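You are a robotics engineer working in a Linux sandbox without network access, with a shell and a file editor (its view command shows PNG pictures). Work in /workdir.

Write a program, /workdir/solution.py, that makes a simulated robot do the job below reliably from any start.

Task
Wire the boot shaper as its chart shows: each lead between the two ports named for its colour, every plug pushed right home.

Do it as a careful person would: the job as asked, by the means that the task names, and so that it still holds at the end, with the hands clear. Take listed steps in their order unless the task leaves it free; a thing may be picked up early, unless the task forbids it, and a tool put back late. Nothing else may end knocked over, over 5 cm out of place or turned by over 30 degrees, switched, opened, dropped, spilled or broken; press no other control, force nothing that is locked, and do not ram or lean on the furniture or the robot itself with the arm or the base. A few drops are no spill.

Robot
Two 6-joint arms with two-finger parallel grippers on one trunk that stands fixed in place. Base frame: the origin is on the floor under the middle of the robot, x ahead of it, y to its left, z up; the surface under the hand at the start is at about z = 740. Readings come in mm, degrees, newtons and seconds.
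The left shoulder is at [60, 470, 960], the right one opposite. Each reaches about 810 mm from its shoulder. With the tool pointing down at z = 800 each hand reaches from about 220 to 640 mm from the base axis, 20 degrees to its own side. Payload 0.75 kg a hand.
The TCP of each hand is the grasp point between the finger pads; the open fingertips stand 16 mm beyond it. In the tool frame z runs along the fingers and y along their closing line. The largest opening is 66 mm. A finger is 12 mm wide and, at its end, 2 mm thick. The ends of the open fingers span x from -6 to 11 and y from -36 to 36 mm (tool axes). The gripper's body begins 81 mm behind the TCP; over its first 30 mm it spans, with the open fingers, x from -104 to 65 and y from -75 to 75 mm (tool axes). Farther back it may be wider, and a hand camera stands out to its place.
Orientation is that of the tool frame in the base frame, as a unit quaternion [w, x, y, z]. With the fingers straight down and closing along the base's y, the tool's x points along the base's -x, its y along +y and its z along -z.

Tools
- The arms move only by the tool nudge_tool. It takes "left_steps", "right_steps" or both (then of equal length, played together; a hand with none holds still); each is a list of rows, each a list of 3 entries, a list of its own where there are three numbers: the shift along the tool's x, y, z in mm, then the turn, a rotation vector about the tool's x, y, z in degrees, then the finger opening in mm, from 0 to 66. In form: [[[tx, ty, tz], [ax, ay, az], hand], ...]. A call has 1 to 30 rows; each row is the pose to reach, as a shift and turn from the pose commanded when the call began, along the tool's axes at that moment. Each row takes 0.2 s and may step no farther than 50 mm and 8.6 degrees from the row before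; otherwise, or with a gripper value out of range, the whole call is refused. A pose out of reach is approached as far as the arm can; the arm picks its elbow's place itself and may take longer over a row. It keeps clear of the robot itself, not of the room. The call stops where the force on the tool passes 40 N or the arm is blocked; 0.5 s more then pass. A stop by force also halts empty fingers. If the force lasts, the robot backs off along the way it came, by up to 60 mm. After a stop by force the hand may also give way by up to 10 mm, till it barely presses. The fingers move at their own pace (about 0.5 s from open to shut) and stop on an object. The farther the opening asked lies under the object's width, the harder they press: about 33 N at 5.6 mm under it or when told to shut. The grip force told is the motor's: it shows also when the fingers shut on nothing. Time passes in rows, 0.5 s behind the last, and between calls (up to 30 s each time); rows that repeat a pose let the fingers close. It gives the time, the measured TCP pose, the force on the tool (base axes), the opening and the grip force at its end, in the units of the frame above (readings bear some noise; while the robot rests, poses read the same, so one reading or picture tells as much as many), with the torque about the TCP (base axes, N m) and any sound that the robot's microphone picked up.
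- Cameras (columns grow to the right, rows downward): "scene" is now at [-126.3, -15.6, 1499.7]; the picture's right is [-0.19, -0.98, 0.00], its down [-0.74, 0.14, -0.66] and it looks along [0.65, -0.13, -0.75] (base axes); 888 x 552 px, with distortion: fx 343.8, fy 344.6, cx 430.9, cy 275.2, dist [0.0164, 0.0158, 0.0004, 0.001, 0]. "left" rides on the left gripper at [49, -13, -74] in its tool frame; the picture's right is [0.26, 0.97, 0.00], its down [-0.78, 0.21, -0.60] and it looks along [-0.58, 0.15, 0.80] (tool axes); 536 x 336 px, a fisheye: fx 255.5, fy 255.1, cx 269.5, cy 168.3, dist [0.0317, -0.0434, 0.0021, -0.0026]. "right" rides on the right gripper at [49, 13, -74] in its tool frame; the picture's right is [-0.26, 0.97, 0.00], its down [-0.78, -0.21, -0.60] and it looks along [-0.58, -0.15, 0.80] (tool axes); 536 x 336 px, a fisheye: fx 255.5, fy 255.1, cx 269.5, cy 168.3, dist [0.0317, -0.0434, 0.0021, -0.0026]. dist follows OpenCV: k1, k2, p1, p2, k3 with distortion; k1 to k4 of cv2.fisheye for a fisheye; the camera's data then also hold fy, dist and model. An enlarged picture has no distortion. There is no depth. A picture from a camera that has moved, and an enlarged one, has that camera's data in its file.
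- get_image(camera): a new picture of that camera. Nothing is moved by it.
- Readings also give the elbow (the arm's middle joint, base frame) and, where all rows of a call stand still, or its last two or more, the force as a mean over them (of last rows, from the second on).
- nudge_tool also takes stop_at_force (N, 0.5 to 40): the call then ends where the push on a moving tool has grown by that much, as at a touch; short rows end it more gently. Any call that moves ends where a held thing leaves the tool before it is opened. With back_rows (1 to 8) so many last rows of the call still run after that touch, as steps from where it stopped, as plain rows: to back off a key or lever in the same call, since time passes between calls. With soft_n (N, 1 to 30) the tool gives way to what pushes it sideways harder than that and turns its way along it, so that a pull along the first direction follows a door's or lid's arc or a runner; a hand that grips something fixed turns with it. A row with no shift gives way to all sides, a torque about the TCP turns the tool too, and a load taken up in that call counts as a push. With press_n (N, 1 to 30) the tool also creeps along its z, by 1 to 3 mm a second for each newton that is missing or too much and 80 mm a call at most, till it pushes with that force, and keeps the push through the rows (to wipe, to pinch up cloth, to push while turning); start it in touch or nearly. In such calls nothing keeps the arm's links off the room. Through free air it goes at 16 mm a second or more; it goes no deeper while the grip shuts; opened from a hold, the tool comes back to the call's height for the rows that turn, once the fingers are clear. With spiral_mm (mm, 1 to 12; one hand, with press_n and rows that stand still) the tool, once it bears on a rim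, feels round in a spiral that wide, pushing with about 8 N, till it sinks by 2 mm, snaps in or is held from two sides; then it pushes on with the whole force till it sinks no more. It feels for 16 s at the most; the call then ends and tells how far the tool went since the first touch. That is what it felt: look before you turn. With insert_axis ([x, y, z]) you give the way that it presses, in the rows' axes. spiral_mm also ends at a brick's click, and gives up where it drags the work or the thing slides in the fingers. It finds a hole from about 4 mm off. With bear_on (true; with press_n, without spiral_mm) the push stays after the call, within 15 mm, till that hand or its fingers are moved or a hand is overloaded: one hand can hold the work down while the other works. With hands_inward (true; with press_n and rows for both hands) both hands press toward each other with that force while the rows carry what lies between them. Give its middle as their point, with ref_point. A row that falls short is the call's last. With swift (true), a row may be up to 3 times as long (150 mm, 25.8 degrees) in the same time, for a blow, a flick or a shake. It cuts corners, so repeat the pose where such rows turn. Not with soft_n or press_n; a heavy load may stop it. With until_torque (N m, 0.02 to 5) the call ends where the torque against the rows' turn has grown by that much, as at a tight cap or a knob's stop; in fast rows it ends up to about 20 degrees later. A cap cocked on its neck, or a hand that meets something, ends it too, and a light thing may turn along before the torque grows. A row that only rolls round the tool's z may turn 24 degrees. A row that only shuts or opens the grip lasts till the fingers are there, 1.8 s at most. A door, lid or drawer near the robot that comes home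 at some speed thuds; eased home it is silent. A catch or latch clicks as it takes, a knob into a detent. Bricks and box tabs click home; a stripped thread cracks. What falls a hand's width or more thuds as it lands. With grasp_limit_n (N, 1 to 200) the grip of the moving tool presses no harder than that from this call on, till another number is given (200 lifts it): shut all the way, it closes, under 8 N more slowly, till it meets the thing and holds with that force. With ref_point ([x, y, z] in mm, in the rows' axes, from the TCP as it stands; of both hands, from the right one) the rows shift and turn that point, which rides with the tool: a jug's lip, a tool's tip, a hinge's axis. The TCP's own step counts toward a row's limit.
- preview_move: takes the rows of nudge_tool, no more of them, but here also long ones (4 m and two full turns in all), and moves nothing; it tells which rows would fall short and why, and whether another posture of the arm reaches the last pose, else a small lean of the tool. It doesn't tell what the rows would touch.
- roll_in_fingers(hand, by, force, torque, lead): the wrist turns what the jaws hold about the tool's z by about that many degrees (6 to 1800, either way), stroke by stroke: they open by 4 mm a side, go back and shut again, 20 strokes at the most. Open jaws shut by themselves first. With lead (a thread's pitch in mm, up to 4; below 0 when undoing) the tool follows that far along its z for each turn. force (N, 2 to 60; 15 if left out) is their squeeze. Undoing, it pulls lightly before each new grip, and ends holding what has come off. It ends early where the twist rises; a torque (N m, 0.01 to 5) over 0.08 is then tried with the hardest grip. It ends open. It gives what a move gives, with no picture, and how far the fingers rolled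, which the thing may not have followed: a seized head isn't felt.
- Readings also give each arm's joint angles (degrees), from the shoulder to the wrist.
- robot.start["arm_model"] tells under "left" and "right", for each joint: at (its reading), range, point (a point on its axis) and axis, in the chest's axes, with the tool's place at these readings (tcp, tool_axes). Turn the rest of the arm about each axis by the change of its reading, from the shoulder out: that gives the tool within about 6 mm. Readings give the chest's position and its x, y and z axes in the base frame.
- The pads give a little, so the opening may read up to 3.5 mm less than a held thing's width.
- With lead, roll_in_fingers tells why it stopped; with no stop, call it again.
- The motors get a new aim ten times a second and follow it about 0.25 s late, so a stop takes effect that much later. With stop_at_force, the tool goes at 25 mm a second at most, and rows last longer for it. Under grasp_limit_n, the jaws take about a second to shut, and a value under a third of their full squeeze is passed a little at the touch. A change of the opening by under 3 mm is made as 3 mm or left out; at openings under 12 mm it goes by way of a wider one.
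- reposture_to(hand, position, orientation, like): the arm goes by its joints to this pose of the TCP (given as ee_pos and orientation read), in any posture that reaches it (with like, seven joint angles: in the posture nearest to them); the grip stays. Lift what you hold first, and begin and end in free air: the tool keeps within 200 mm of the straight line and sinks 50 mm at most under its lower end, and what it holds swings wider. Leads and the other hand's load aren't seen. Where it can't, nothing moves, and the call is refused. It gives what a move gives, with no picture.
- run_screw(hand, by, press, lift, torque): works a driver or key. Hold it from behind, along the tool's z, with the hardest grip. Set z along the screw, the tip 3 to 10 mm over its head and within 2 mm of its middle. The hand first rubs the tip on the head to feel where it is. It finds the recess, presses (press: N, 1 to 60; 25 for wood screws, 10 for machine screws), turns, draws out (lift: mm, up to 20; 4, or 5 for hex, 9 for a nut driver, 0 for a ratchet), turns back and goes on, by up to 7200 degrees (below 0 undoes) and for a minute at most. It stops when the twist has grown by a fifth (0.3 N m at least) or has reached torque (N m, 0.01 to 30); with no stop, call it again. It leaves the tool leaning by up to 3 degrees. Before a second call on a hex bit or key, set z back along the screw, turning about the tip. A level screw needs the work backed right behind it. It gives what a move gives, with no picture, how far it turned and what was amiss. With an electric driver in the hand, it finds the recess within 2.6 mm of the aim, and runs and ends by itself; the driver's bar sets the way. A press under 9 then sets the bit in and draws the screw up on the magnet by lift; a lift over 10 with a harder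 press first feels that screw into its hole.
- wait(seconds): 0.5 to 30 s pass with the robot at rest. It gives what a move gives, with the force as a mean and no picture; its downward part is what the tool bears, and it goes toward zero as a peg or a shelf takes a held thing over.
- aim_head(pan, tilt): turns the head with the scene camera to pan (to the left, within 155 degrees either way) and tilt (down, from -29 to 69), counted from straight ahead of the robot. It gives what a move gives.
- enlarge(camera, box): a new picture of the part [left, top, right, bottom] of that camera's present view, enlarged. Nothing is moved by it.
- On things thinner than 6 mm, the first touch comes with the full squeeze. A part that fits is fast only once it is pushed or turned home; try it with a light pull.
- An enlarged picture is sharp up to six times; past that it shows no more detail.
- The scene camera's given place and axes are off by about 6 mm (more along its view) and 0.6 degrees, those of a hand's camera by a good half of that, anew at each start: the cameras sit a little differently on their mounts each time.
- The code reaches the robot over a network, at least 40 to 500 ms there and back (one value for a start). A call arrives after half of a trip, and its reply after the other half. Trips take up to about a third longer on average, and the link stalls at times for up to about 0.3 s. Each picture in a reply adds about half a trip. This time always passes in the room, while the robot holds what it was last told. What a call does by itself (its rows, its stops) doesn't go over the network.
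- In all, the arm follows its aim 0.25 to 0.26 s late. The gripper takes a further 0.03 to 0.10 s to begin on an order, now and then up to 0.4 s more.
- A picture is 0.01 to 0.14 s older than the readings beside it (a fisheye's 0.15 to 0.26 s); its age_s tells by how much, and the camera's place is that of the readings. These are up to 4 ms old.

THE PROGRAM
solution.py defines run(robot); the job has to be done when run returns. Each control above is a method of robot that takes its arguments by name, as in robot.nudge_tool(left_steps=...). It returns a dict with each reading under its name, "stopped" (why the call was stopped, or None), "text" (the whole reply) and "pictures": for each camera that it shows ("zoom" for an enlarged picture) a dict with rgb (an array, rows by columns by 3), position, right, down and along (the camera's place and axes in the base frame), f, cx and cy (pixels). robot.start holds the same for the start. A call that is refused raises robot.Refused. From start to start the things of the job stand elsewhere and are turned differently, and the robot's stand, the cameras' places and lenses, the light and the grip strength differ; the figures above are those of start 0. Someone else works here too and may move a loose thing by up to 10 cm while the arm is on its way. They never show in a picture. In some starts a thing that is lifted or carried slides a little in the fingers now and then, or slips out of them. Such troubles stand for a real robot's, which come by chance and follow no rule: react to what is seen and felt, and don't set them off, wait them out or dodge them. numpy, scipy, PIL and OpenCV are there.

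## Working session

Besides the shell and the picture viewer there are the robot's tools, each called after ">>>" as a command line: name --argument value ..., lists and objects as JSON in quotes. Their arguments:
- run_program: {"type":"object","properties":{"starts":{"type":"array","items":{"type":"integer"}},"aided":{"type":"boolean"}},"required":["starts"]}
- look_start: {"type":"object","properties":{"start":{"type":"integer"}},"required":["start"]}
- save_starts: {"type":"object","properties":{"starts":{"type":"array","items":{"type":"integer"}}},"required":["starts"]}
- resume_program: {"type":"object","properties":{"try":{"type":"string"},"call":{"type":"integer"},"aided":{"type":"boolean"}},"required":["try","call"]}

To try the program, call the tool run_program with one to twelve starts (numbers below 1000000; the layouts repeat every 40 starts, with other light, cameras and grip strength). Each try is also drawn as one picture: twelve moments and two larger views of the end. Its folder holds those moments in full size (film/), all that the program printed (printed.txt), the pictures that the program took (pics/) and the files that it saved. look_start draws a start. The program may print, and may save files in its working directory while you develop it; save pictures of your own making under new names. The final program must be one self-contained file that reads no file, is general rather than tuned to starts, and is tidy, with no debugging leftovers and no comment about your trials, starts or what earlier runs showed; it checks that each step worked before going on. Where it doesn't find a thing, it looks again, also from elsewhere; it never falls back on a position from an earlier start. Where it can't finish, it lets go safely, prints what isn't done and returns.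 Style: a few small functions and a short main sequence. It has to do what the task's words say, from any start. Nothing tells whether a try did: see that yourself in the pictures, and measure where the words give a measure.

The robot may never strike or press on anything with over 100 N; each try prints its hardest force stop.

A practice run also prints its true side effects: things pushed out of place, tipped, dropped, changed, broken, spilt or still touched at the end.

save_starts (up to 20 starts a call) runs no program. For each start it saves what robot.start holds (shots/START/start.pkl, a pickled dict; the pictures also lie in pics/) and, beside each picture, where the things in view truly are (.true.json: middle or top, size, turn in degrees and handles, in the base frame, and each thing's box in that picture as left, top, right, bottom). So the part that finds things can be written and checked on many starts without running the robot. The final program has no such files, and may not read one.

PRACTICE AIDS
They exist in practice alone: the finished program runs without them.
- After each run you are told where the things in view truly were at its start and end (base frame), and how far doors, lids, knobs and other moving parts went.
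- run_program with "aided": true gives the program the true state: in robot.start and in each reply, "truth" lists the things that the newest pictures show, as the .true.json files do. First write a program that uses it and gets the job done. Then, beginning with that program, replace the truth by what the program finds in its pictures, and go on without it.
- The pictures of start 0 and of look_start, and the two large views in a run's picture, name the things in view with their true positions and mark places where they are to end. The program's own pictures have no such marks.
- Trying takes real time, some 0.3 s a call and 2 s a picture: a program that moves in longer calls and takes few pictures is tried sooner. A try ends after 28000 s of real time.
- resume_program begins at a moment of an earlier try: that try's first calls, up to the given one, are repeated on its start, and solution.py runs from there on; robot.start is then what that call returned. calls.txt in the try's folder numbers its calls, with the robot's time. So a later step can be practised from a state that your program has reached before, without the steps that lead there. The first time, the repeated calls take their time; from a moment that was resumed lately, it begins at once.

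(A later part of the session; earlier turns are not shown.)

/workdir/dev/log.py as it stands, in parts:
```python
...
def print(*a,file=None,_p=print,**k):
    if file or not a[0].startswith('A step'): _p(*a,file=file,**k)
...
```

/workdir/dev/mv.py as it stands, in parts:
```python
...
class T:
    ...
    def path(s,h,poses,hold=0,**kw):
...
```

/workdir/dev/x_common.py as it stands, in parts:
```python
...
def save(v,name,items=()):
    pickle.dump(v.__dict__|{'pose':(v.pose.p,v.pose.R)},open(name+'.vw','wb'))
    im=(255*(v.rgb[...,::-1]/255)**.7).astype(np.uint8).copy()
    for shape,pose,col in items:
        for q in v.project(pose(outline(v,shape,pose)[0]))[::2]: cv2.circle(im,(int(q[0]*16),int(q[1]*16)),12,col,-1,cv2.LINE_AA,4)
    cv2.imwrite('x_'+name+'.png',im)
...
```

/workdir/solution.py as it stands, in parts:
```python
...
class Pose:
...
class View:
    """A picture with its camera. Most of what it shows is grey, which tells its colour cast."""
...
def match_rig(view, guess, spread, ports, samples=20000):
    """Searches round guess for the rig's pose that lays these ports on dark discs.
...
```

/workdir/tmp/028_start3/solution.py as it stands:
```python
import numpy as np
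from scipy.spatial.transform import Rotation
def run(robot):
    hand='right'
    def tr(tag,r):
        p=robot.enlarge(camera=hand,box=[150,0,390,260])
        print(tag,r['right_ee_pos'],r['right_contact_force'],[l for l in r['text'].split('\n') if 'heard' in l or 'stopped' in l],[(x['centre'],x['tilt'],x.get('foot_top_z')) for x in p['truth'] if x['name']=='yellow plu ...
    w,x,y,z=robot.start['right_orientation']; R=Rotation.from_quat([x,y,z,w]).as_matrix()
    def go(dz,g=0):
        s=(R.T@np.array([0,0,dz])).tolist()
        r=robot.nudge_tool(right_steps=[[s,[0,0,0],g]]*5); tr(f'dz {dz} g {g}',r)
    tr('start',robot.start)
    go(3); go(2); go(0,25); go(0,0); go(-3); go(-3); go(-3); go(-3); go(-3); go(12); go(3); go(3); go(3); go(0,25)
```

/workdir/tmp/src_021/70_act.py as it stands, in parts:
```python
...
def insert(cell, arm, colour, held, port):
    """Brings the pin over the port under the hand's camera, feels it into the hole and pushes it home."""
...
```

View /workdir/runs/047_start218/film.png

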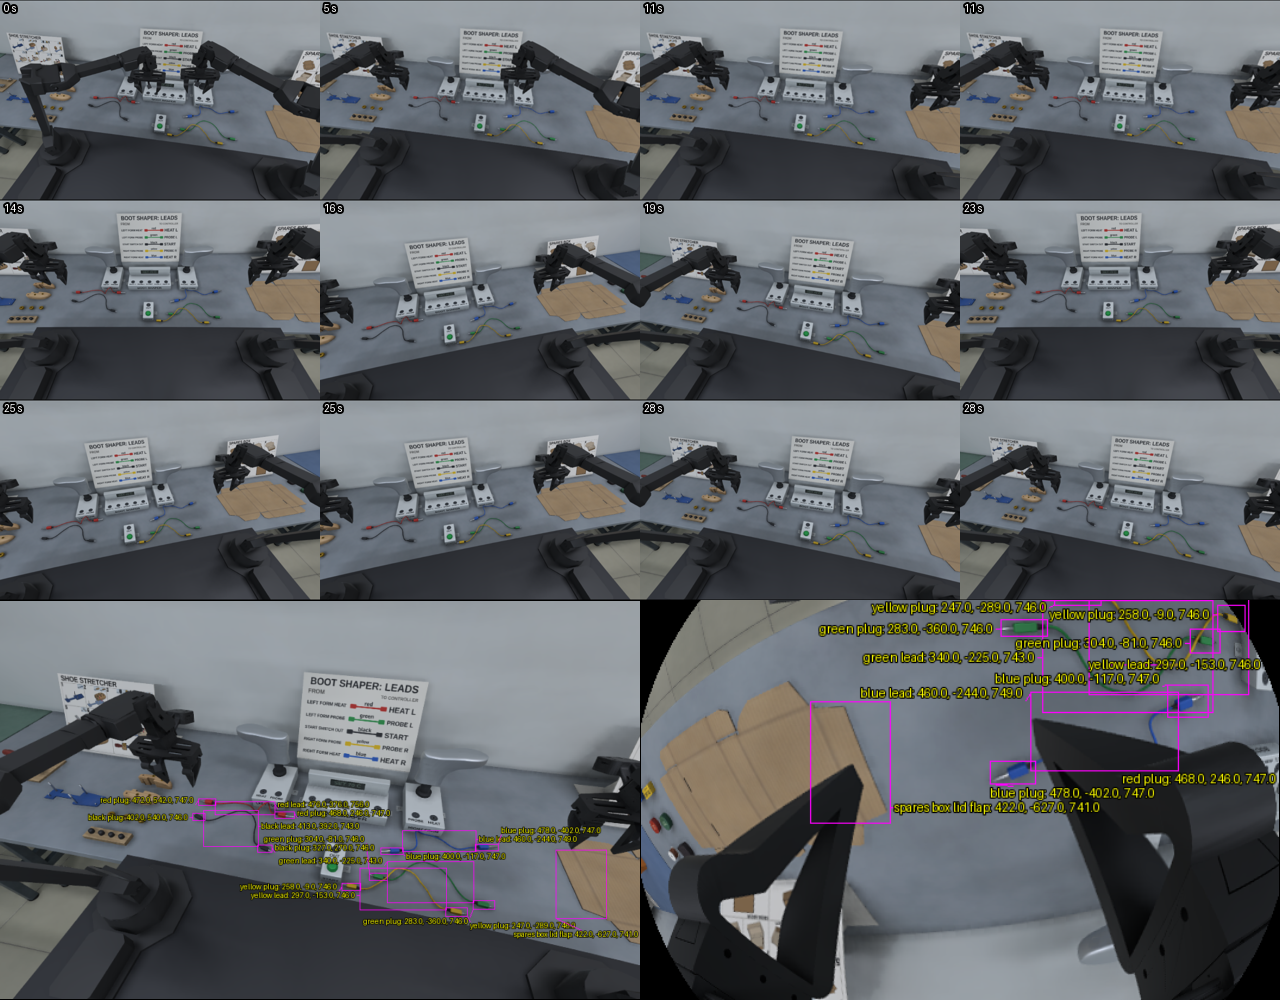

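```bash
cd /workdir && cat src/30_seeing.py
```

```text
# ---------------------------------------------------------------- finding the rig, the plugs and the cables

WEIGHTS = np.array([2, 1, 1])


def match_rig(view, guess, spread, ports, samples=20000):
    """Searches round guess for the rig's pose that lays these ports on dark discs.

    Returns the pose and each disc's contrast. The search turns the rig about the first port.
    """
    grey = np.log(ndimage.gaussian_filter(view.rgb.mean(2), 0.7) + 8)
    middles = np.array([(*PORTS[name], DECK) for name in ports])
    probes = np.array([radius * heading(a) for radius in (8, 17) for a in range(0, 360, 60)])
    points = (middles[:, None] - middles[0] + probes).reshape(-1, 3)
    pivot, random = guess @ Pose(middles[0]), np.random.default_rng(0)
    states = random.normal(size=(samples, 6))
    for stir in (0.15, 0.08, 0.04, 0.02, 0.0):
        steps = states * spread
        uv = view.project(pivot(steps[:, None, :3] + points @ turn(steps[:, 3:]).transpose(0, 2, 1)))
        seen = ndimage.map_coordinates(grey, [uv[..., 1], uv[..., 0]], order=1, mode="nearest")
        inner, outer = np.moveaxis(np.sort(seen.reshape(len(states), -1, 2, 6)), 2, 0)
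        contrast = (outer[..., 1:4].mean(-1) - inner[..., 3:].mean(-1)) * (outer[..., 1] > inner[..., 4])
        contrast *= view.shows(uv).reshape(len(states), -1, 12).all(-1)
        best = np.argsort(0.02 * (states ** 2).sum(1) - np.tanh(2 * contrast).sum(1))[:100]
        found = moved(pivot, steps[best[0]]) @ Pose(-middles[0]), contrast[best[0]]
        states = np.vstack([states[best], np.repeat(states[best], 30, 0) + stir * random.normal(size=(3000, 6))])
    return found


def strength(rgb, colour):
    """How plainly each pixel has this colour, whatever the light."""
    top = rgb.max(-1) + 20
    return -0.6 * np.log(top) - np.ptp(rgb, axis=-1) / top if colour == "black" else tint(rgb, colour) / top


def colour_count(view, points, colour):
    """How many of these points the picture shows in this colour."""
    return (strength(view.sample(view.project(points).reshape(1, -1, 2)), colour) > 0.15).sum()


def rings(*radii):
    """Points round the middle of a port, at the height of a cable that lies there."""
    return np.array([radius * heading(a) + 2 * UP for radius in radii for a in range(0, 360, 10)])


def plane(low, high, z):
    """A level grid of points, a millimetre apart, with x down its rows."""
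    x, y = np.meshgrid(np.arange(low[0], high[0]), np.arange(low[1], high[1]), indexing="ij")
    return np.dstack([x, y, np.full(x.shape, z)])


def top_view(view, grid):
    return ndimage.gaussian_filter(view.sample(view.project(grid)), (1, 1, 0))


def spot_plugs(view, colour, grid):
    """Scores and poses of what looks like a plug of this colour lying in the grid's plane, the likeliest first."""
    rgb = top_view(view, grid)
    paint, dark = strength(rgb, colour), strength(rgb, "black")
    paint = np.maximum(paint - np.median(paint), 0)
    if colour == "black":
        paint = np.clip(3 * paint - 0.25, 0, 0.7)
    core = cv2.erode(paint, cv2.getStructuringElement(cv2.MORPH_ELLIPSE, (8, 8)))
    core = ndimage.gaussian_filter(core - ndimage.grey_opening(core, 27), 2.5)
    peaks = np.argwhere((core == ndimage.maximum_filter(core, 15)) & (core > 0.06))
    shifts = np.array(list(product(range(-6, 7, 2), repeat=2)))
    turns = np.array([turn(UP * a)[:2, :2].T for a in range(0, 360, 6)])
    flank, spots = WIDTH[colour] / 2 + 7, []

    def probe(image, xs, ys):
        at = (peak + shifts)[:, None, None] + np.array(list(product(xs, ys)), float) @ turns
        return ndimage.map_coordinates(image, np.moveaxis(at, -1, 0), order=1, mode="nearest")

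    for peak in peaks:
        body = probe(paint, (-10, -4, 4, 10), (-3.5, 0, 3.5))
        sides = [np.median(probe(paint, (-12, 0, 12), (s * flank,)), -1) for s in (-1, 1)]
        ground = (sides[0] + sides[1] + probe(paint, (21,), (-5, 5)).mean(-1)) / 3
        relief = probe(dark, (-18, -21), (0,)).mean(-1) - probe(dark, (18, 21), (-2, 2)).mean(-1)
        cable = probe(paint, (-29,), (-4, -2, 0, 2, 4)).max(-1) - probe(paint, (31,), (-4, -2, 0, 2, 4)).max(-1)
        score = ((body.mean(-1) + body.min(-1)) / 2 - ground) * (1 + np.clip(relief, -0.3, 0.3) + cable)
        i, j = np.unravel_index(score.argmax(), score.shape)
        spots.append((score[i, j], Pose(grid[0, 0] + (*(peak + shifts[i]), 0), turn(UP * 6 * j))))
    spots = sorted((spot for spot in spots if spot[0] > 0.15), key=lambda spot: -spot[0])
    return [(score, pose) for k, (score, pose) in enumerate(spots)
            if all(distance(pose.p, other.p) > (30 if score < 0.6 * better else 16) for better, other in spots[:k])]


def seek(view, shape, guesses, hiding, radius):
    """Slides the shape's outline at each guess over the picture; returns the poses that match, the best first."""
    rgb = cv2.pyrDown(view.rgb)
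    clear = np.ones(rgb.shape[:2], np.float32)
    for part in hiding:
        cv2.fillConvexPoly(clear, (hull(view, part)[1] / 2).astype(np.int32), 0)
    fields = []
    for _, colour in shape:
        paint = strength(rgb, colour or "black")
        paint = paint - ndimage.gaussian_filter(paint, 3)
        fall = -ndimage.gaussian_filter(paint, 1, (0, 1)) - 1j * ndimage.gaussian_filter(paint, 1, (1, 0))
        fall *= cv2.erode(clear, np.ones((5, 5))) / (np.abs(fall) + 0.02)
        fields.append(np.pad(fall if colour else fall ** 2, radius))
    found = []
    for guess in guesses:
        points, normals, parts = outline(view, shape, guess)
        score = np.zeros((2 * radius + 1, 2 * radius + 1))
        for (u, v), normal, k in zip((view.project(guess(points)) / 2).astype(int), normals @ (1, -1j), parts):
            window = fields[k][v:v + 2 * radius + 1, u:u + 2 * radius + 1]
            score += (window * normal).real if shape[k][1] else 0.7 * (window * normal ** 2).real
        shift = 2 * (np.array(np.unravel_index(score.argmax(), score.shape))[::-1] - radius)
        depth = view.pose.inv(guess.p)[2]
        found.append((score.max(), guess.shifted(view.pose.R[:, :2] @ (shift * depth / view.f))))
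    return [pose for _, pose in sorted(found, key=lambda match: -match[0])]


def likeness(view, colour, pose, hiding=()):
    """How well the body and the strain relief stand out, and how plainly the cable leaves at the back."""
    points, normals, parts = outline(view, plug_shape(colour), pose, hiding)
    step = 1.2 * view.f[0] / np.linalg.norm(pose.p - view.pose.p)
    if (parts == 0).sum() < 20:
        return np.zeros(3)
    rgb = view.sample(view.project(pose(points))[:, None] + step * np.array([[-1], [1]]) * normals[:, None])
    body, relief = (part_mean(np.tanh(np.maximum(-np.diff(strength(rgb, name)), 0) / 0.12), parts, k)
                    for k, name in ((0, colour), (2, "black")))
    probes = np.array([(19, 0, 1), (21, 0, 1), (23, 0, 1), *((32, y, 0) for y in range(-4, 5, 2))])
    ends = view.sample(view.project(pose([probes * (-1, 1, 1), probes])))
    back, front = strength(ends[:, :3], "black").mean(1) + strength(ends[:, 3:], colour).max(1)
    return np.array([body, relief, np.tanh((back - front) / 0.5)])


def sight(view, colour, guesses, hiding=(), spread=None):
    """The pose and likeness of the plug that the picture shows round about one of the guesses.

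    With a spread it is looked for farther afield, and its pose is fitted.
    """
    shape = plug_shape(colour)
    starts = seek(view, shape, guesses, hiding, 45 if spread else 22)
    fits = [fit(view, shape, start, spread, hiding) for start in starts[:4]] if spread else product(starts, [0])
    rated = [(pose, likeness(view, colour, pose, hiding), shares) for pose, shares in fits]
    return max(rated, key=lambda found: (found[1] + found[2]) @ WEIGHTS)[:2]


def swung(pose):
    """The pose of a plug on the bench, turned a little either way."""
    return [Pose(pose.p, about(2, yaw) @ pose.R) for yaw in range(-18, 19, 6)]


def cable_maps(rgb, bare, least_black):
    """For each colour, a top view with the stretches of its cable numbered. Black counts on the bare bench only."""
    paints = np.array([strength(rgb, colour) for colour in CHART])
    paints = np.maximum(paints - np.median(paints, (1, 2), keepdims=True), 0)
    maps = {}
    for colour, paint in zip(CHART, paints):
        ridge = paint - ndimage.grey_opening(paint, 11)
        cable = (ridge > 0.11) & (paint == paints.max(0)) & (paint > 0.55 * ndimage.maximum_filter(paints.max(0), 7))
        cable &= bare if colour == "black" else paint > 0.66 * ndimage.maximum_filter(paint * cable, 15)
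        stretches = ndimage.label(cable, np.ones((3, 3)))[0]
        sizes = np.bincount(stretches.ravel())[stretches]
        maps[colour] = np.where(sizes > (least_black if colour == "black" else 60), stretches, 0)
    return maps


def lies_over(upper, lower):
    """Whether one cable runs through a break in the other."""
    broken = ndimage.maximum_filter(lower, 19) > ndimage.minimum_filter(np.where(lower, lower, lower.max()), 19)
    return (broken & (upper > 0)).sum() > 20


def cable_poses(points):
    """Poses along the fairly straight parts of a cable, which is given as points."""
    poses = []
    for point in points[::7]:
        near = points[np.linalg.norm(points - point, axis=1) < 12]
        if len(near) > 40 and all(np.linalg.norm(point - pose.p) > 10 for pose in poses):
            variances, ways = np.linalg.eigh(np.cov(near.T))
            if variances[2] > 9 * variances[1]:
                poses.append(Pose(near.mean(0), axes(ways[:, 2], UP)))
    return poses
```

```bash
cd /workdir && cat src/50_cell.py
```

```text
# ---------------------------------------------------------------- what is known of the bench

AHEAD = Pose((540, 50, BENCH))


def hand_points(opening):
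    """Points all over the hand, in the tool's frame, and the extra room that each should have."""
    fingers = [(3 + sx * (5 + 0.35 * d), sy * (opening / 2 + y), 16 - d) for d in (0, 10, 22, 36, 50, 70)
               for y in (0, 3 + min(0.45 * d, 20)) for sx in (-1, 1) for sy in (-1, 1)]
    rail, mount = ((-24, 24), (-76, 76), (-100, -74)), ((-112, -20), (-23, 23), (-135, -92))
    camera, wrist = ((42, 66), (-26, 26), (-96, -70)), ((-32, 32), (-32, 32), (-210, -100))
    body = [point for block in (rail, mount, camera, wrist)
            for point in product(*(np.linspace(a, b, (b - a) // 33 + 2) for a, b in block))]
    return np.array(fingers + body), np.r_[np.zeros(len(fingers)), np.full(len(body), 5.0)]


def parking(hand):
    return Pose((300, np.sign(SHOULDERS[hand][1]) * 440, 1040), axes((-1, 0, 0), -UP))


def ray_gap(view, a, b):
    """How far point b lies from the line of sight to point a."""
    return np.linalg.norm(np.cross(unit(a - view.pose.p), b - view.pose.p))


def at_height(view, points, z):
    """Where the lines of sight to these points have this height."""
    return points + (view.pose.p - points) * (z - points[..., 2:]) / (view.pose.p[2] - points[..., 2:])


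class Cell:
    """The arms, the rig, the ports whose plugs are home, and the plugs and cables last seen lying about."""

    def __init__(self, robot):
        self.robot = robot
        self.arms = {hand: Arm(robot, hand) for hand in HANDS}
        self.rig, self.wide, self.view = AHEAD, None, None
        self.shift, self.shifts = np.zeros(3), []
        self.filled, self.covered, self.loose, self.cables = {}, {}, {}, {}
        self.tries, self.clearings, self.setbacks = Counter(), Counter(), Counter()
        self.misses, self.taken, self.bad_spots = [], [], []

    def port(self, name):
        return self.rig @ Pose((*PORTS[name], DECK))

    def expect(self, arm, name):
        """Where this arm, whose readings are off, will find the port, going by those that it filled in the same row."""
        errors = [other.error for other in self.filled.values()
                  if other.arm is arm and abs(PORTS[other.port][0] - PORTS[name][0]) < 50]
        return self.port(name).shifted(np.sum(errors, 0) / (len(errors) + 0.3))

    def open_ports(self, colour):
        return [name for name in CHART[colour] if name not in self.filled]

    def due_ports(self, colour):
        """The ports that this lead may go into now.

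        A finished lead sags over the port that it spans, so that one is filled before. The switch's lead is fastened at
        the far port first, lest it come to lie over the hand.
        """
        ports = self.open_ports(colour)
        if colour not in SPANNED:
            return ports[-1:]
        return [port for port in ports if SPANNED[colour] in self.filled or port in SPANNED.values()]

    def anchor(self, colour):
        """Where the lead is already fast, or None."""
        return next((self.port(name).p for name in CHART[colour] if name in self.filled), None)

    def room(self, points):
        """How far each point stays off the rig, the plugs in it and the robot's platform."""
        posts = [(x - 8, x + 8, y - 8, y + 8, DECK + 55) for name, (x, y) in PORTS.items() if name in self.filled]
        boxes = np.array([((x0, y0, -99), (x1, y1, top)) for x0, x1, y0, y1, top in SOLIDS + posts])
        platform = np.maximum(points[..., 0] - PLATFORM_EDGE, points[..., 2] - PLATFORM_TOP)
        return np.minimum(clearance(self.rig.inv(points), boxes), platform)

    def snags(self, points):
        """Whether any of these points is where the cable of a finished lead may arch."""
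        ends = [np.array([PORTS[name] for name in CHART[colour]]) for colour in CHART if not self.open_ports(colour)]
        boxes = np.array([((*xy.min(0) - (45, 10), 0), (*xy.max(0) + (45, 10), DECK + 110)) for xy in ends])
        return bool(ends) and clearance(self.rig.inv(points), boxes).min() < 0

    def bench(self, z):
        """A grid over the part of the bench where the leads can be."""
        x, y = self.rig.p[:2].round()
        return plane((max(PLATFORM_EDGE - 30, x - 330), y - 580), (x + 110, y + 580), z)

    def travel(self, arm, goal, load=None):
        """Takes the tool to goal over the obstacles; with a load, whose far end is this point, as low as it can."""
        points = np.vstack([hand_points(arm.opening)[0], np.zeros(3) if load is None else load])

        def cost(height):
            rooms = np.array([self.room(forward(arm.hand, q)(points)).min() for q in routes[height]])
            return 3 * (np.maximum(25 - rooms, 0) ** 2).sum() + height

        heights = range(920 if load is None else 840, 1030, 25)
        routes = {height: route_over(arm.hand, arm.joints, arm.solve(goal), height) for height in heights}
        arm.follow(routes[min(routes, key=cost)], step=45.0)

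    def park(self, arm):
        pose = parking(arm.hand)
        if np.linalg.norm(arm.pose.p - pose.p) > 30:
            sag = arm.sag
            self.travel(arm, pose)
            arm.settle(pose)
            arm.sag = sag

    def clear(self):
        for arm in self.arms.values():
            self.park(arm)

    def prepare(self):
        self.clear()
        for arm in self.arms.values():
            arm.calibrate()
        self.find_rig()

    def enlarge(self, low, high):
        """The head camera's view between these corners."""
        box = np.r_[np.maximum(low, 0), np.minimum(high, self.wide.rgb.shape[1::-1])].astype(int).tolist()
        return View(self.robot.enlarge(camera="scene", box=box)["pictures"]["zoom"], self.shift)

    def find_rig(self):
        for pan, tilt in ((0, 55), (-12, 48), (12, 48)):
            self.robot.aim_head(pan=pan, tilt=tilt)
            self.wide = View(self.robot.get_image(camera="scene")["pictures"]["scene"])
            names = sorted(PORTS, key=lambda name: name != "START")
            self.rig, contrasts = match_rig(self.wide, AHEAD, (60, 100, 0, 0, 0, 3), names)
            if (contrasts > 0.2).sum() >= 7:
                return
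        raise Trouble("the boot shaper was not found")

    def survey(self):
        """Looks over the bench from the head, whose view is shifted to agree with what the hands have seen so far."""
        self.clear()
        if self.shifts:
            change = np.median(self.shifts, 0) * (1, 1, 0) - self.shift
            self.shift = self.shift + change
            self.rig, self.wide.pose = self.rig.shifted(change), self.wide.pose.shifted(change)
        x, y, z = self.rig.p
        corners = self.wide.project(list(product((PLATFORM_EDGE, x + 110), (y - 600, y + 600), [z])))
        first, self.view = self.view is None, self.enlarge(corners.min(0), corners.max(0))
        if first:
            self.rig = match_rig(self.view, self.rig, (4, 4, 0, 0, 0, 1), list(PORTS))[0]
        self.filled = {port: plug for port, plug in self.filled.items() if self.holds(port, plug.colour)}
        self.loose = {colour: self.candidates(self.view, colour)[:len(self.open_ports(colour))] for colour in CHART}
        self.cables = self.trace(self.view, self.bench(BENCH + 2))
        self.covered = {port: colour for port, colour in product(PORTS, SPANNED) if self.covers(colour, port)}

    def holds(self, port, colour):
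        """Whether the plug still stands in its port, as far as the head can tell."""
        patch = list(product([-4], range(-12, 13, 3), range(2, 35, 4)))
        return colour == "black" or colour_count(self.view, self.port(port)(patch), colour) > 4

    def covers(self, colour, port):
        """Whether this lead, fast at one end, lies on another's open port and may yet be moved off it."""
        movable = len(self.open_ports(colour)) == 1 and self.clearings[colour] < 4
        free = port not in self.filled and port not in CHART[colour]
        return movable and free and colour_count(self.view, self.port(port)(rings(4, 8, 12, 16)), colour) > 2

    def trace(self, view, grid, hiding=()):
        """The maps of the cables over this grid."""
        coarse = grid[::4, ::4]
        bare = np.minimum(self.room(coarse), self.room(at_height(view, coarse, BENCH + 35))) > 10
        for part in hiding:
            corners = hull(view, part)[1]
            bare &= [[outside(corners, uv, 12) for uv in row] for row in view.project(coarse)]
        bare = bare.repeat(4, 0).repeat(4, 1)[:grid.shape[0], :grid.shape[1]]
        return cable_maps(top_view(view, grid), bare, 90 if hiding else 350)

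    def missed(self, colour, pose, within):
        """How often a hand has failed to see a plug here that points this way, give or take so many degrees."""
        return sum(np.linalg.norm(pose.p - other.p) < 15 and angle(pose.R[:, 0], other.R[:, 0]) <= within
                   for name, other in self.misses if name == colour)

    def candidates(self, view, colour, hiding=()):
        """What looks like a loose plug of this colour in a picture of the bench, the likeliest first."""
        if not self.open_ports(colour):
            return []
        error, anchor = 18 if view is self.view else 55, self.anchor(colour)
        fixed = [(self.port(name)((0, 0, z)), error) for name in self.filled for z in (5, 20, 35)]
        fixed += [(self.port(name).p, 16) for name in PORTS if colour == "black"] + [(self.rig(BUTTON), 26)]
        found = []
        for score, pose in spot_plugs(view, colour, self.bench(BENCH + WIDTH[colour] / 2)):
            on_deck = Pose(at_height(view, pose.p, pose.p[2] + DECK), pose.R)
            if self.room(on_deck.p - 12 * UP) < -2 and on_deck.p[0] > PLATFORM_EDGE:
                pose = on_deck
            possible = self.room(pose.p) > -4 and (anchor is None or distance(pose.p, anchor) < SPAN + 20)
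            plain = view is self.view or distance(pose.p, view.pose.p) < 300
            plain &= all(outside(hull(view, part)[1], view.project(pose.p), 0) for part in hiding)
            if possible and plain and all(ray_gap(view, pose.p, point) > radius for point, radius in fixed):
                shaded = colour == "black" and self.room(pose.p) < 18
                found.append((score * 0.7 ** (self.missed(colour, pose, 180) + shaded), pose))
        return [pose for score, pose in sorted(found, key=lambda spot: -spot[0]) if score > 0.25]

    def examine(self, view, colour, guess):
        """The score and pose of a plug at guess.

        One whose mate is in a port may be standing on its pin's tip. One that a hand missed may point the other way.
        """
        found = []
        for yaw, (roll, pitch) in product((0, 180), [(0, 0), (45, 0)] + [(0, 40)] * (self.anchor(colour) is not None)):
            z = guess.p[2] + pitch * (PIN[colour] + 10) / 72
            way = Pose(at_height(view, guess.p, z), guess.R @ about(2, yaw) @ turn((roll, pitch, 0)))
            pose, rating = sight(view, colour, swung(way))
            pose = Pose((*at_height(view, pose.p, z)[:2], guess.p[2]), level(pose).R)
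            plain = rating[0] > (0.72 if colour == "black" else 0.6)
            doubt = 0.4 * self.missed(colour, pose, 45) or -0.6 * bool(self.missed(colour, pose, 180))
            found.append((rating @ WEIGHTS * plain - doubt, pose))
        return max(found, key=lambda sighting: sighting[0])

    def confirm(self, colour, view=None, hiding=()):
        """Keeps those candidates that prove to be plugs, in the given picture or else in close-ups from the head."""
        plugs = []
        for guess in self.candidates(view or self.view, colour, hiding)[:7]:
            middle = self.wide.project(guess.p)
            score, pose = self.examine(view or self.enlarge(middle - (74, 46), middle + (74, 46)), colour, guess)
            if score > 2.7 and all(np.linalg.norm(pose.p - plug.p) > 12 for plug in plugs):
                plugs.append(pose)
            if len(plugs) == len(self.open_ports(colour)):
                break
        self.loose[colour] = plugs

    def search(self, colour):
        """Looks with the hands' cameras where the platform and the switch hide the bench from the head."""
        side = np.sign(sum(PORTS[name][1] for name in CHART[colour]) or 1)
        for y in side * np.array([400, 130, -130, -400]):
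            arm, inner = self.arms["left" if y > 0 else "right"], abs(y) < 300
            place = self.rig((-170, y, 200)) if inner else (300, y, 930)
            arm.opening = 66.0
            self.travel(arm, Pose(place, axes((0, np.sign(y), 0), -UP)))
            self.confirm(colour, arm.look((90, 0, 450, 230)), arm.fingers(70.0))
            if inner:
                self.park(arm)
            if self.loose[colour]:
                break
```

```bash
cd /workdir && cat > tmp/rig218.py <<'E'
import sys,json,glob,time
import numpy as np
from PIL import Image
sys.path.insert(0,'.')
import solution as S
def load(p):
    d=json.load(open(p[:-4]+'.json')); d['rgb']=np.array(Image.open(p).convert('RGB')); return d
names=sorted(S.PORTS,key=lambda n:n!='START')
for p in sorted(glob.glob('runs/047_start218/pics/0[12]*_scene.png')):
    v=S.View(load(p))
    t=time.time()
    rig,c=S.match_rig(v,S.AHEAD,(60,100,0,0,0,3),names)
    print(p[-13:],rig.p.round(),c.round(2),round(time.time()-t,1))
    rig,c=S.match_rig(v,S.Pose((532,50,740)),(8,8,0,0,0,1),names)
    print('   true',rig.p.round(),c.round(2))
im=Image.open('runs/047_start218/pics/010_scene.png').crop((260,130,580,370)).resize((1280,960),Image.BICUBIC); im.save('tmp/a.png')
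E
python tmp/rig218.py; ls shots | wc -l; ls runs | wc -l
```

```text
010_scene.png [507.  40. 740.] [ 0.88 -0.   -0.    0.44  0.78  0.7   0.4  -0.   -0.   -0.  ] 0.7
   true [508.  40. 740.] [ 0.9  -0.   -0.    0.4   0.72  0.77  0.47 -0.   -0.   -0.  ]
012_scene.png [509.  40. 740.] [ 0.92 -0.   -0.    0.39  0.72  0.73  0.43 -0.   -0.   -0.  ] 0.5
   true [509.  41. 740.] [ 0.92 -0.   -0.    0.38  0.7   0.75  0.45 -0.   -0.   -0.  ]
014_scene.png [515.  42. 740.] [ 0.53 -0.   -0.    0.11  0.31  0.66  0.71  0.28  0.17  0.26] 0.7
   true [514.  42. 740.] [ 0.57 -0.   -0.    0.12  0.35  0.7   0.75  0.28  0.17  0.21]
018_scene.png [508.  40. 740.] [ 0.89 -0.   -0.    0.44  0.78  0.7   0.41 -0.   -0.   -0.  ] 0.5
   true [508.  40. 740.] [ 0.91 -0.   -0.    0.38  0.71  0.76  0.49 -0.   -0.   -0.  ]
020_scene.png [509.  41. 740.] [ 0.91 -0.   -0.    0.4   0.73  0.74  0.46 -0.   -0.   -0.  ] 0.6
   true [509.  41. 740.] [ 0.91 -0.   -0.    0.41  0.72  0.74  0.46 -0.   -0.   -0.  ]
022_scene.png [514.  41. 740.] [ 0.6  -0.   -0.    0.14  0.39  0.68  0.72  0.25  0.16  0.21] 0.7
   true [514.  41. 740.] [ 0.57 -0.   -0.    0.12  0.36  0.67  0.72  0.27  0.18  0.21]
40
197
```

View /workdir/tmp/a.png

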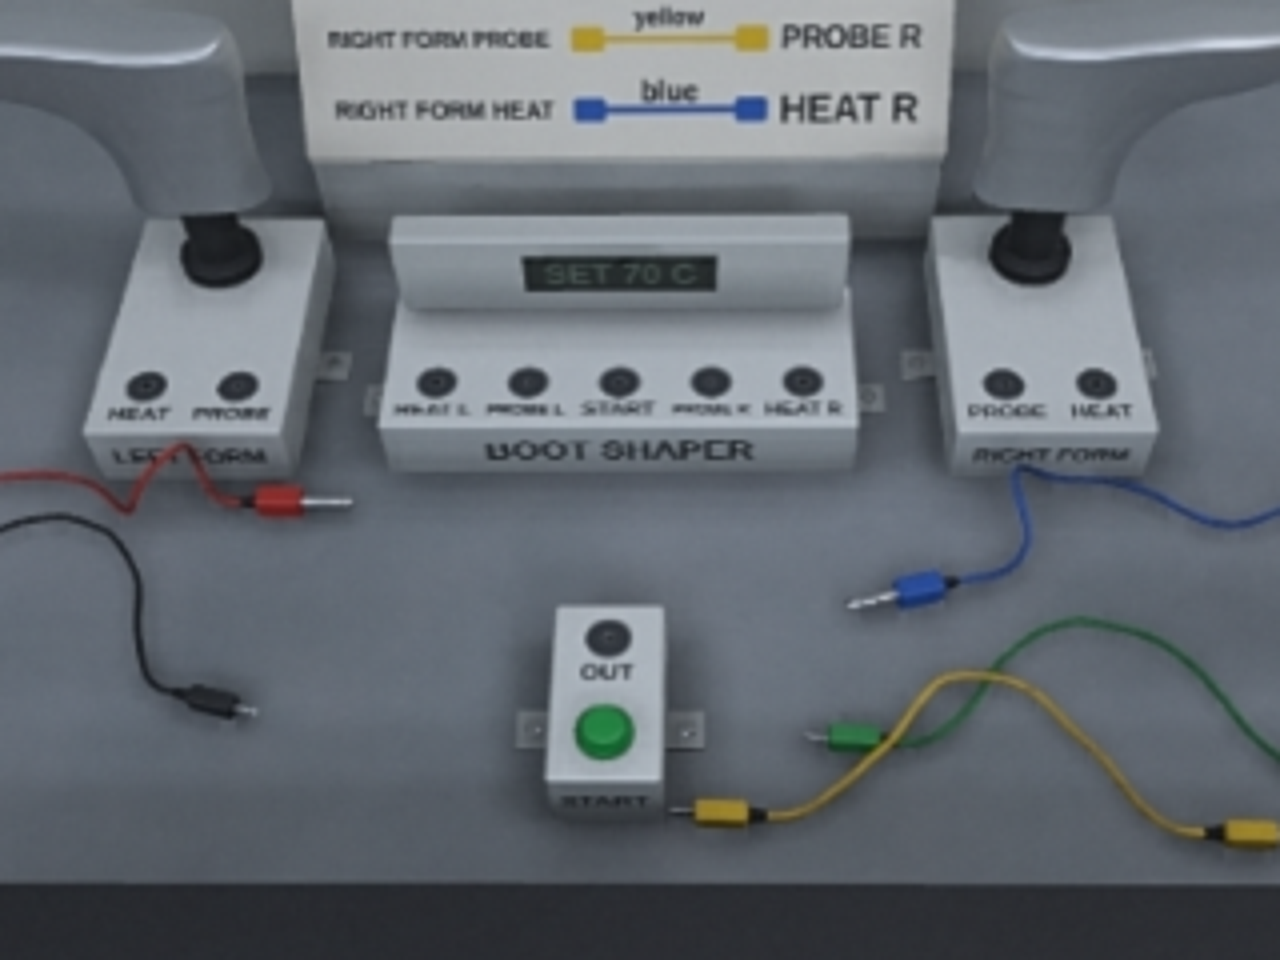

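```bash
cd /workdir && nproc && cat > tmp/rigz.py <<'E'
import sys,json,glob,time,os
import numpy as np
from PIL import Image
from multiprocessing import Pool
sys.path.insert(0,'.')
import solution as S
def load(p):
    d=json.load(open(p[:-4]+'.json')); d['rgb']=np.array(Image.open(p).convert('RGB')); return d
names=sorted(S.PORTS,key=lambda n:n!='START')
def one(d):
    ps=[p for p in sorted(glob.glob(d+'/pics/0[0-2]*_scene.png')) if not p.endswith('000_scene.png')]
    if not ps: return None
    v=S.View(load(ps[0]))
    a,c=S.match_rig(v,S.AHEAD,(60,100,0,0,0,3),names)
    b,e=S.match_rig(v,S.AHEAD,(60,100,15,0,0,3),names)
    f,g=S.match_rig(v,a,(12,6,20,0,0,1),names)
    return f"{d[5:]:14s} {a.p.round()} {(c>0.2).sum()} {c.sum():.1f} | {b.p.round()} {(e>0.2).sum()} {e.sum():.1f} | {f.p.round()} {(g>0.2).sum()} {g.sum():.1f}"
with Pool(4) as P:
    for r in P.map(one,sorted(glob.glob('runs/04[0127]_*'))):
        if r: print(r)
E
OMP_NUM_THREADS=1 python tmp/rigz.py
```

```text
2
040_start54    [545.  55. 740.] 10 7.8 | [543.  55. 743.] 10 7.8 | [544.  55. 742.] 10 7.9
040_start55    [594.  58. 740.] 10 9.9 | [598.  59. 736.] 10 9.8 | [596.  58. 738.] 10 9.9
040_start56    [530.  51. 740.] 10 10.0 | [532.  51. 738.] 10 10.0 | [533.  51. 737.] 10 10.2
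040_start57    [531.  48. 740.] 10 9.4 | [531.  48. 740.] 10 9.4 | [532.  48. 739.] 10 9.5
040_start59    [475.  37. 740.] 10 9.6 | [482.  37. 732.] 10 10.5 | [480.  37. 734.] 10 10.6
040_start60    [534. -53. 740.] 10 7.6 | [542. -53. 730.] 10 9.9 | [542. -53. 730.] 10 10.1
040_start61    [485.  98. 740.] 10 9.1 | [486.  98. 739.] 10 9.0 | [487.  98. 738.] 10 9.1
040_start63    [549.  51. 740.] 10 8.0 | [542.  51. 747.] 10 9.6 | [538.  51. 751.] 10 10.1
040_start64    [525. -52. 740.] 10 6.4 | [535. -52. 729.] 10 9.8 | [537. -53. 727.] 10 10.0
040_start65    [587.  46. 740.] 10 8.9 | [594.  47. 733.] 10 9.2 | [591.  47. 736.] 10 9.4
040_start67    [522.   8. 740.] 10 9.8 | [525.   9. 736.] 10 10.0 | [525.   8. 737.] 10 10.1
040_start68    [584.  -3. 740.] 10 5.8 | [597.  -4. 725.] 10 8.6 | [594.  -3. 729.] 10 8.7
041_start64    [525. -52. 740.] 10 6.4 | [536. -53. 728.] 10 10.0 | [536. -53. 727.] 10 10.0
041_start69    [488.  55. 740.] 10 8.9 | [493.  55. 735.] 10 9.2 | [492.  55. 736.] 10 9.3
041_start70    [534.  46. 740.] 10 6.7 | [546.  47. 726.] 10 9.7 | [545.  47. 727.] 10 9.9
041_start72    [494.  57. 740.] 8 4.7 | [509.  56. 724.] 10 8.7 | [508.  56. 724.] 10 8.8
041_start75    [480. 170. 740.] 10 8.5 | [483. 171. 736.] 10 9.1 | [485. 172. 734.] 10 9.3
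041_start76    [481.  42. 740.] 10 8.5 | [490.  43. 730.] 10 10.2 | [488.  43. 732.] 10 10.2
041_start78    [518. 147. 740.] 7 4.3 | [535. 150. 719.] 10 10.4 | [535. 150. 719.] 10 10.4
041_start79    [535.  45. 740.] 10 8.8 | [543.  46. 732.] 10 9.9 | [542.  45. 733.] 10 9.9
041_start80    [535. -43. 740.] 10 7.4 | [544. -44. 730.] 10 10.0 | [545. -43. 729.] 10 10.1
041_start81    [580.  37. 740.] 10 8.5 | [586.  38. 733.] 10 9.5 | [587.  37. 733.] 10 9.5
041_start82    [595.  42. 740.] 10 8.1 | [585.  41. 750.] 10 9.0 | [589.  42. 747.] 10 9.2
041_start83    [531.   3. 740.] 10 6.7 | [543.   3. 726.] 10 10.0 | [542.   3. 727.] 10 10.1
042_start69    [488.  55. 740.] 10 8.9 | [492.  55. 735.] 10 9.3 | [492.  55. 736.] 10 9.3
042_start84    [588.  -2. 740.] 10 7.9 | [596.  -2. 732.] 10 9.2 | [595.  -2. 733.] 10 9.2
042_start85    [530.  98. 740.] 10 8.5 | [534.  98. 737.] 10 9.1 | [535.  99. 735.] 10 9.2
042_start86    [580.  46. 740.] 10 8.9 | [577.  45. 742.] 10 8.9 | [579.  45. 741.] 10 8.9
042_start87    [589. 106. 740.] 10 9.1 | [597. 107. 732.] 10 9.1 | [593. 106. 736.] 10 9.5
042_start89    [535. -53. 740.] 10 8.2 | [547. -53. 726.] 10 10.0 | [543. -53. 730.] 10 10.2
042_start90    [607. 142. 740.] 10 8.2 | [600. 141. 747.] 10 9.3 | [600. 141. 746.] 10 9.3
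042_start91    [592.  58. 740.] 10 7.9 | [597.  58. 735.] 10 8.7 | [597.  58. 735.] 10 8.8
042_start93    [466.  82. 740.] 8 6.9 | [481.  83. 722.] 10 10.1 | [477.  83. 726.] 10 10.3
042_start94    [535.  51. 740.] 10 10.5 | [533.  50. 742.] 10 10.5 | [534.  51. 741.] 10 10.5
042_start95    [587.  54. 740.] 10 8.1 | [593.  54. 734.] 10 8.8 | [592.  54. 735.] 10 8.9
042_start96    [528.  47. 740.] 10 7.6 | [533.  48. 733.] 10 8.7 | [534.  48. 733.] 10 8.8
047_start200   [540. -46. 740.] 10 9.3 | [540. -46. 740.] 10 9.3 | [540. -46. 740.] 10 9.3
047_start203   [533.   7. 740.] 10 8.3 | [541.   7. 731.] 10 10.2 | [542.   7. 730.] 10 10.2
047_start207   [564.  88. 740.] 8 4.1 | [583.  88. 719.] 10 8.9 | [584.  88. 718.] 10 9.1
047_start211   [581.  55. 740.] 10 8.0 | [593.  56. 728.] 10 9.9 | [591.  56. 729.] 10 10.0
047_start214   [534.  53. 740.] 8 5.7 | [547.  57. 725.] 10 9.9 | [549.  56. 723.] 10 10.2
047_start218   [507.  40. 740.] 5 3.2 | [529.  41. 718.] 10 7.4 | [532.  42. 713.] 10 8.6
047_start222   [573. -60. 740.] 10 8.3 | [578. -60. 736.] 10 9.0 | [578. -60. 735.] 10 9.0
047_start225   [568.  53. 740.] 7 4.9 | [584.  55. 722.] 10 8.9 | [581.  54. 725.] 10 8.9
047_start229   [480.  59. 740.] 10 8.9 | [485.  60. 735.] 10 9.5 | [484.  59. 736.] 10 9.5
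047_start233   [607.  57. 740.] 10 7.6 | [597.  56. 750.] 10 9.3 | [598.  57. 749.] 10 9.3
047_start236   [471.  63. 740.] 8 5.5 | [485.  66. 723.] 10 9.7 | [485.  66. 723.] 10 9.7
047_start244   [601. -11. 740.] 10 8.9 | [604. -11. 737.] 10 8.8 | [601. -11. 740.] 10 8.9
```

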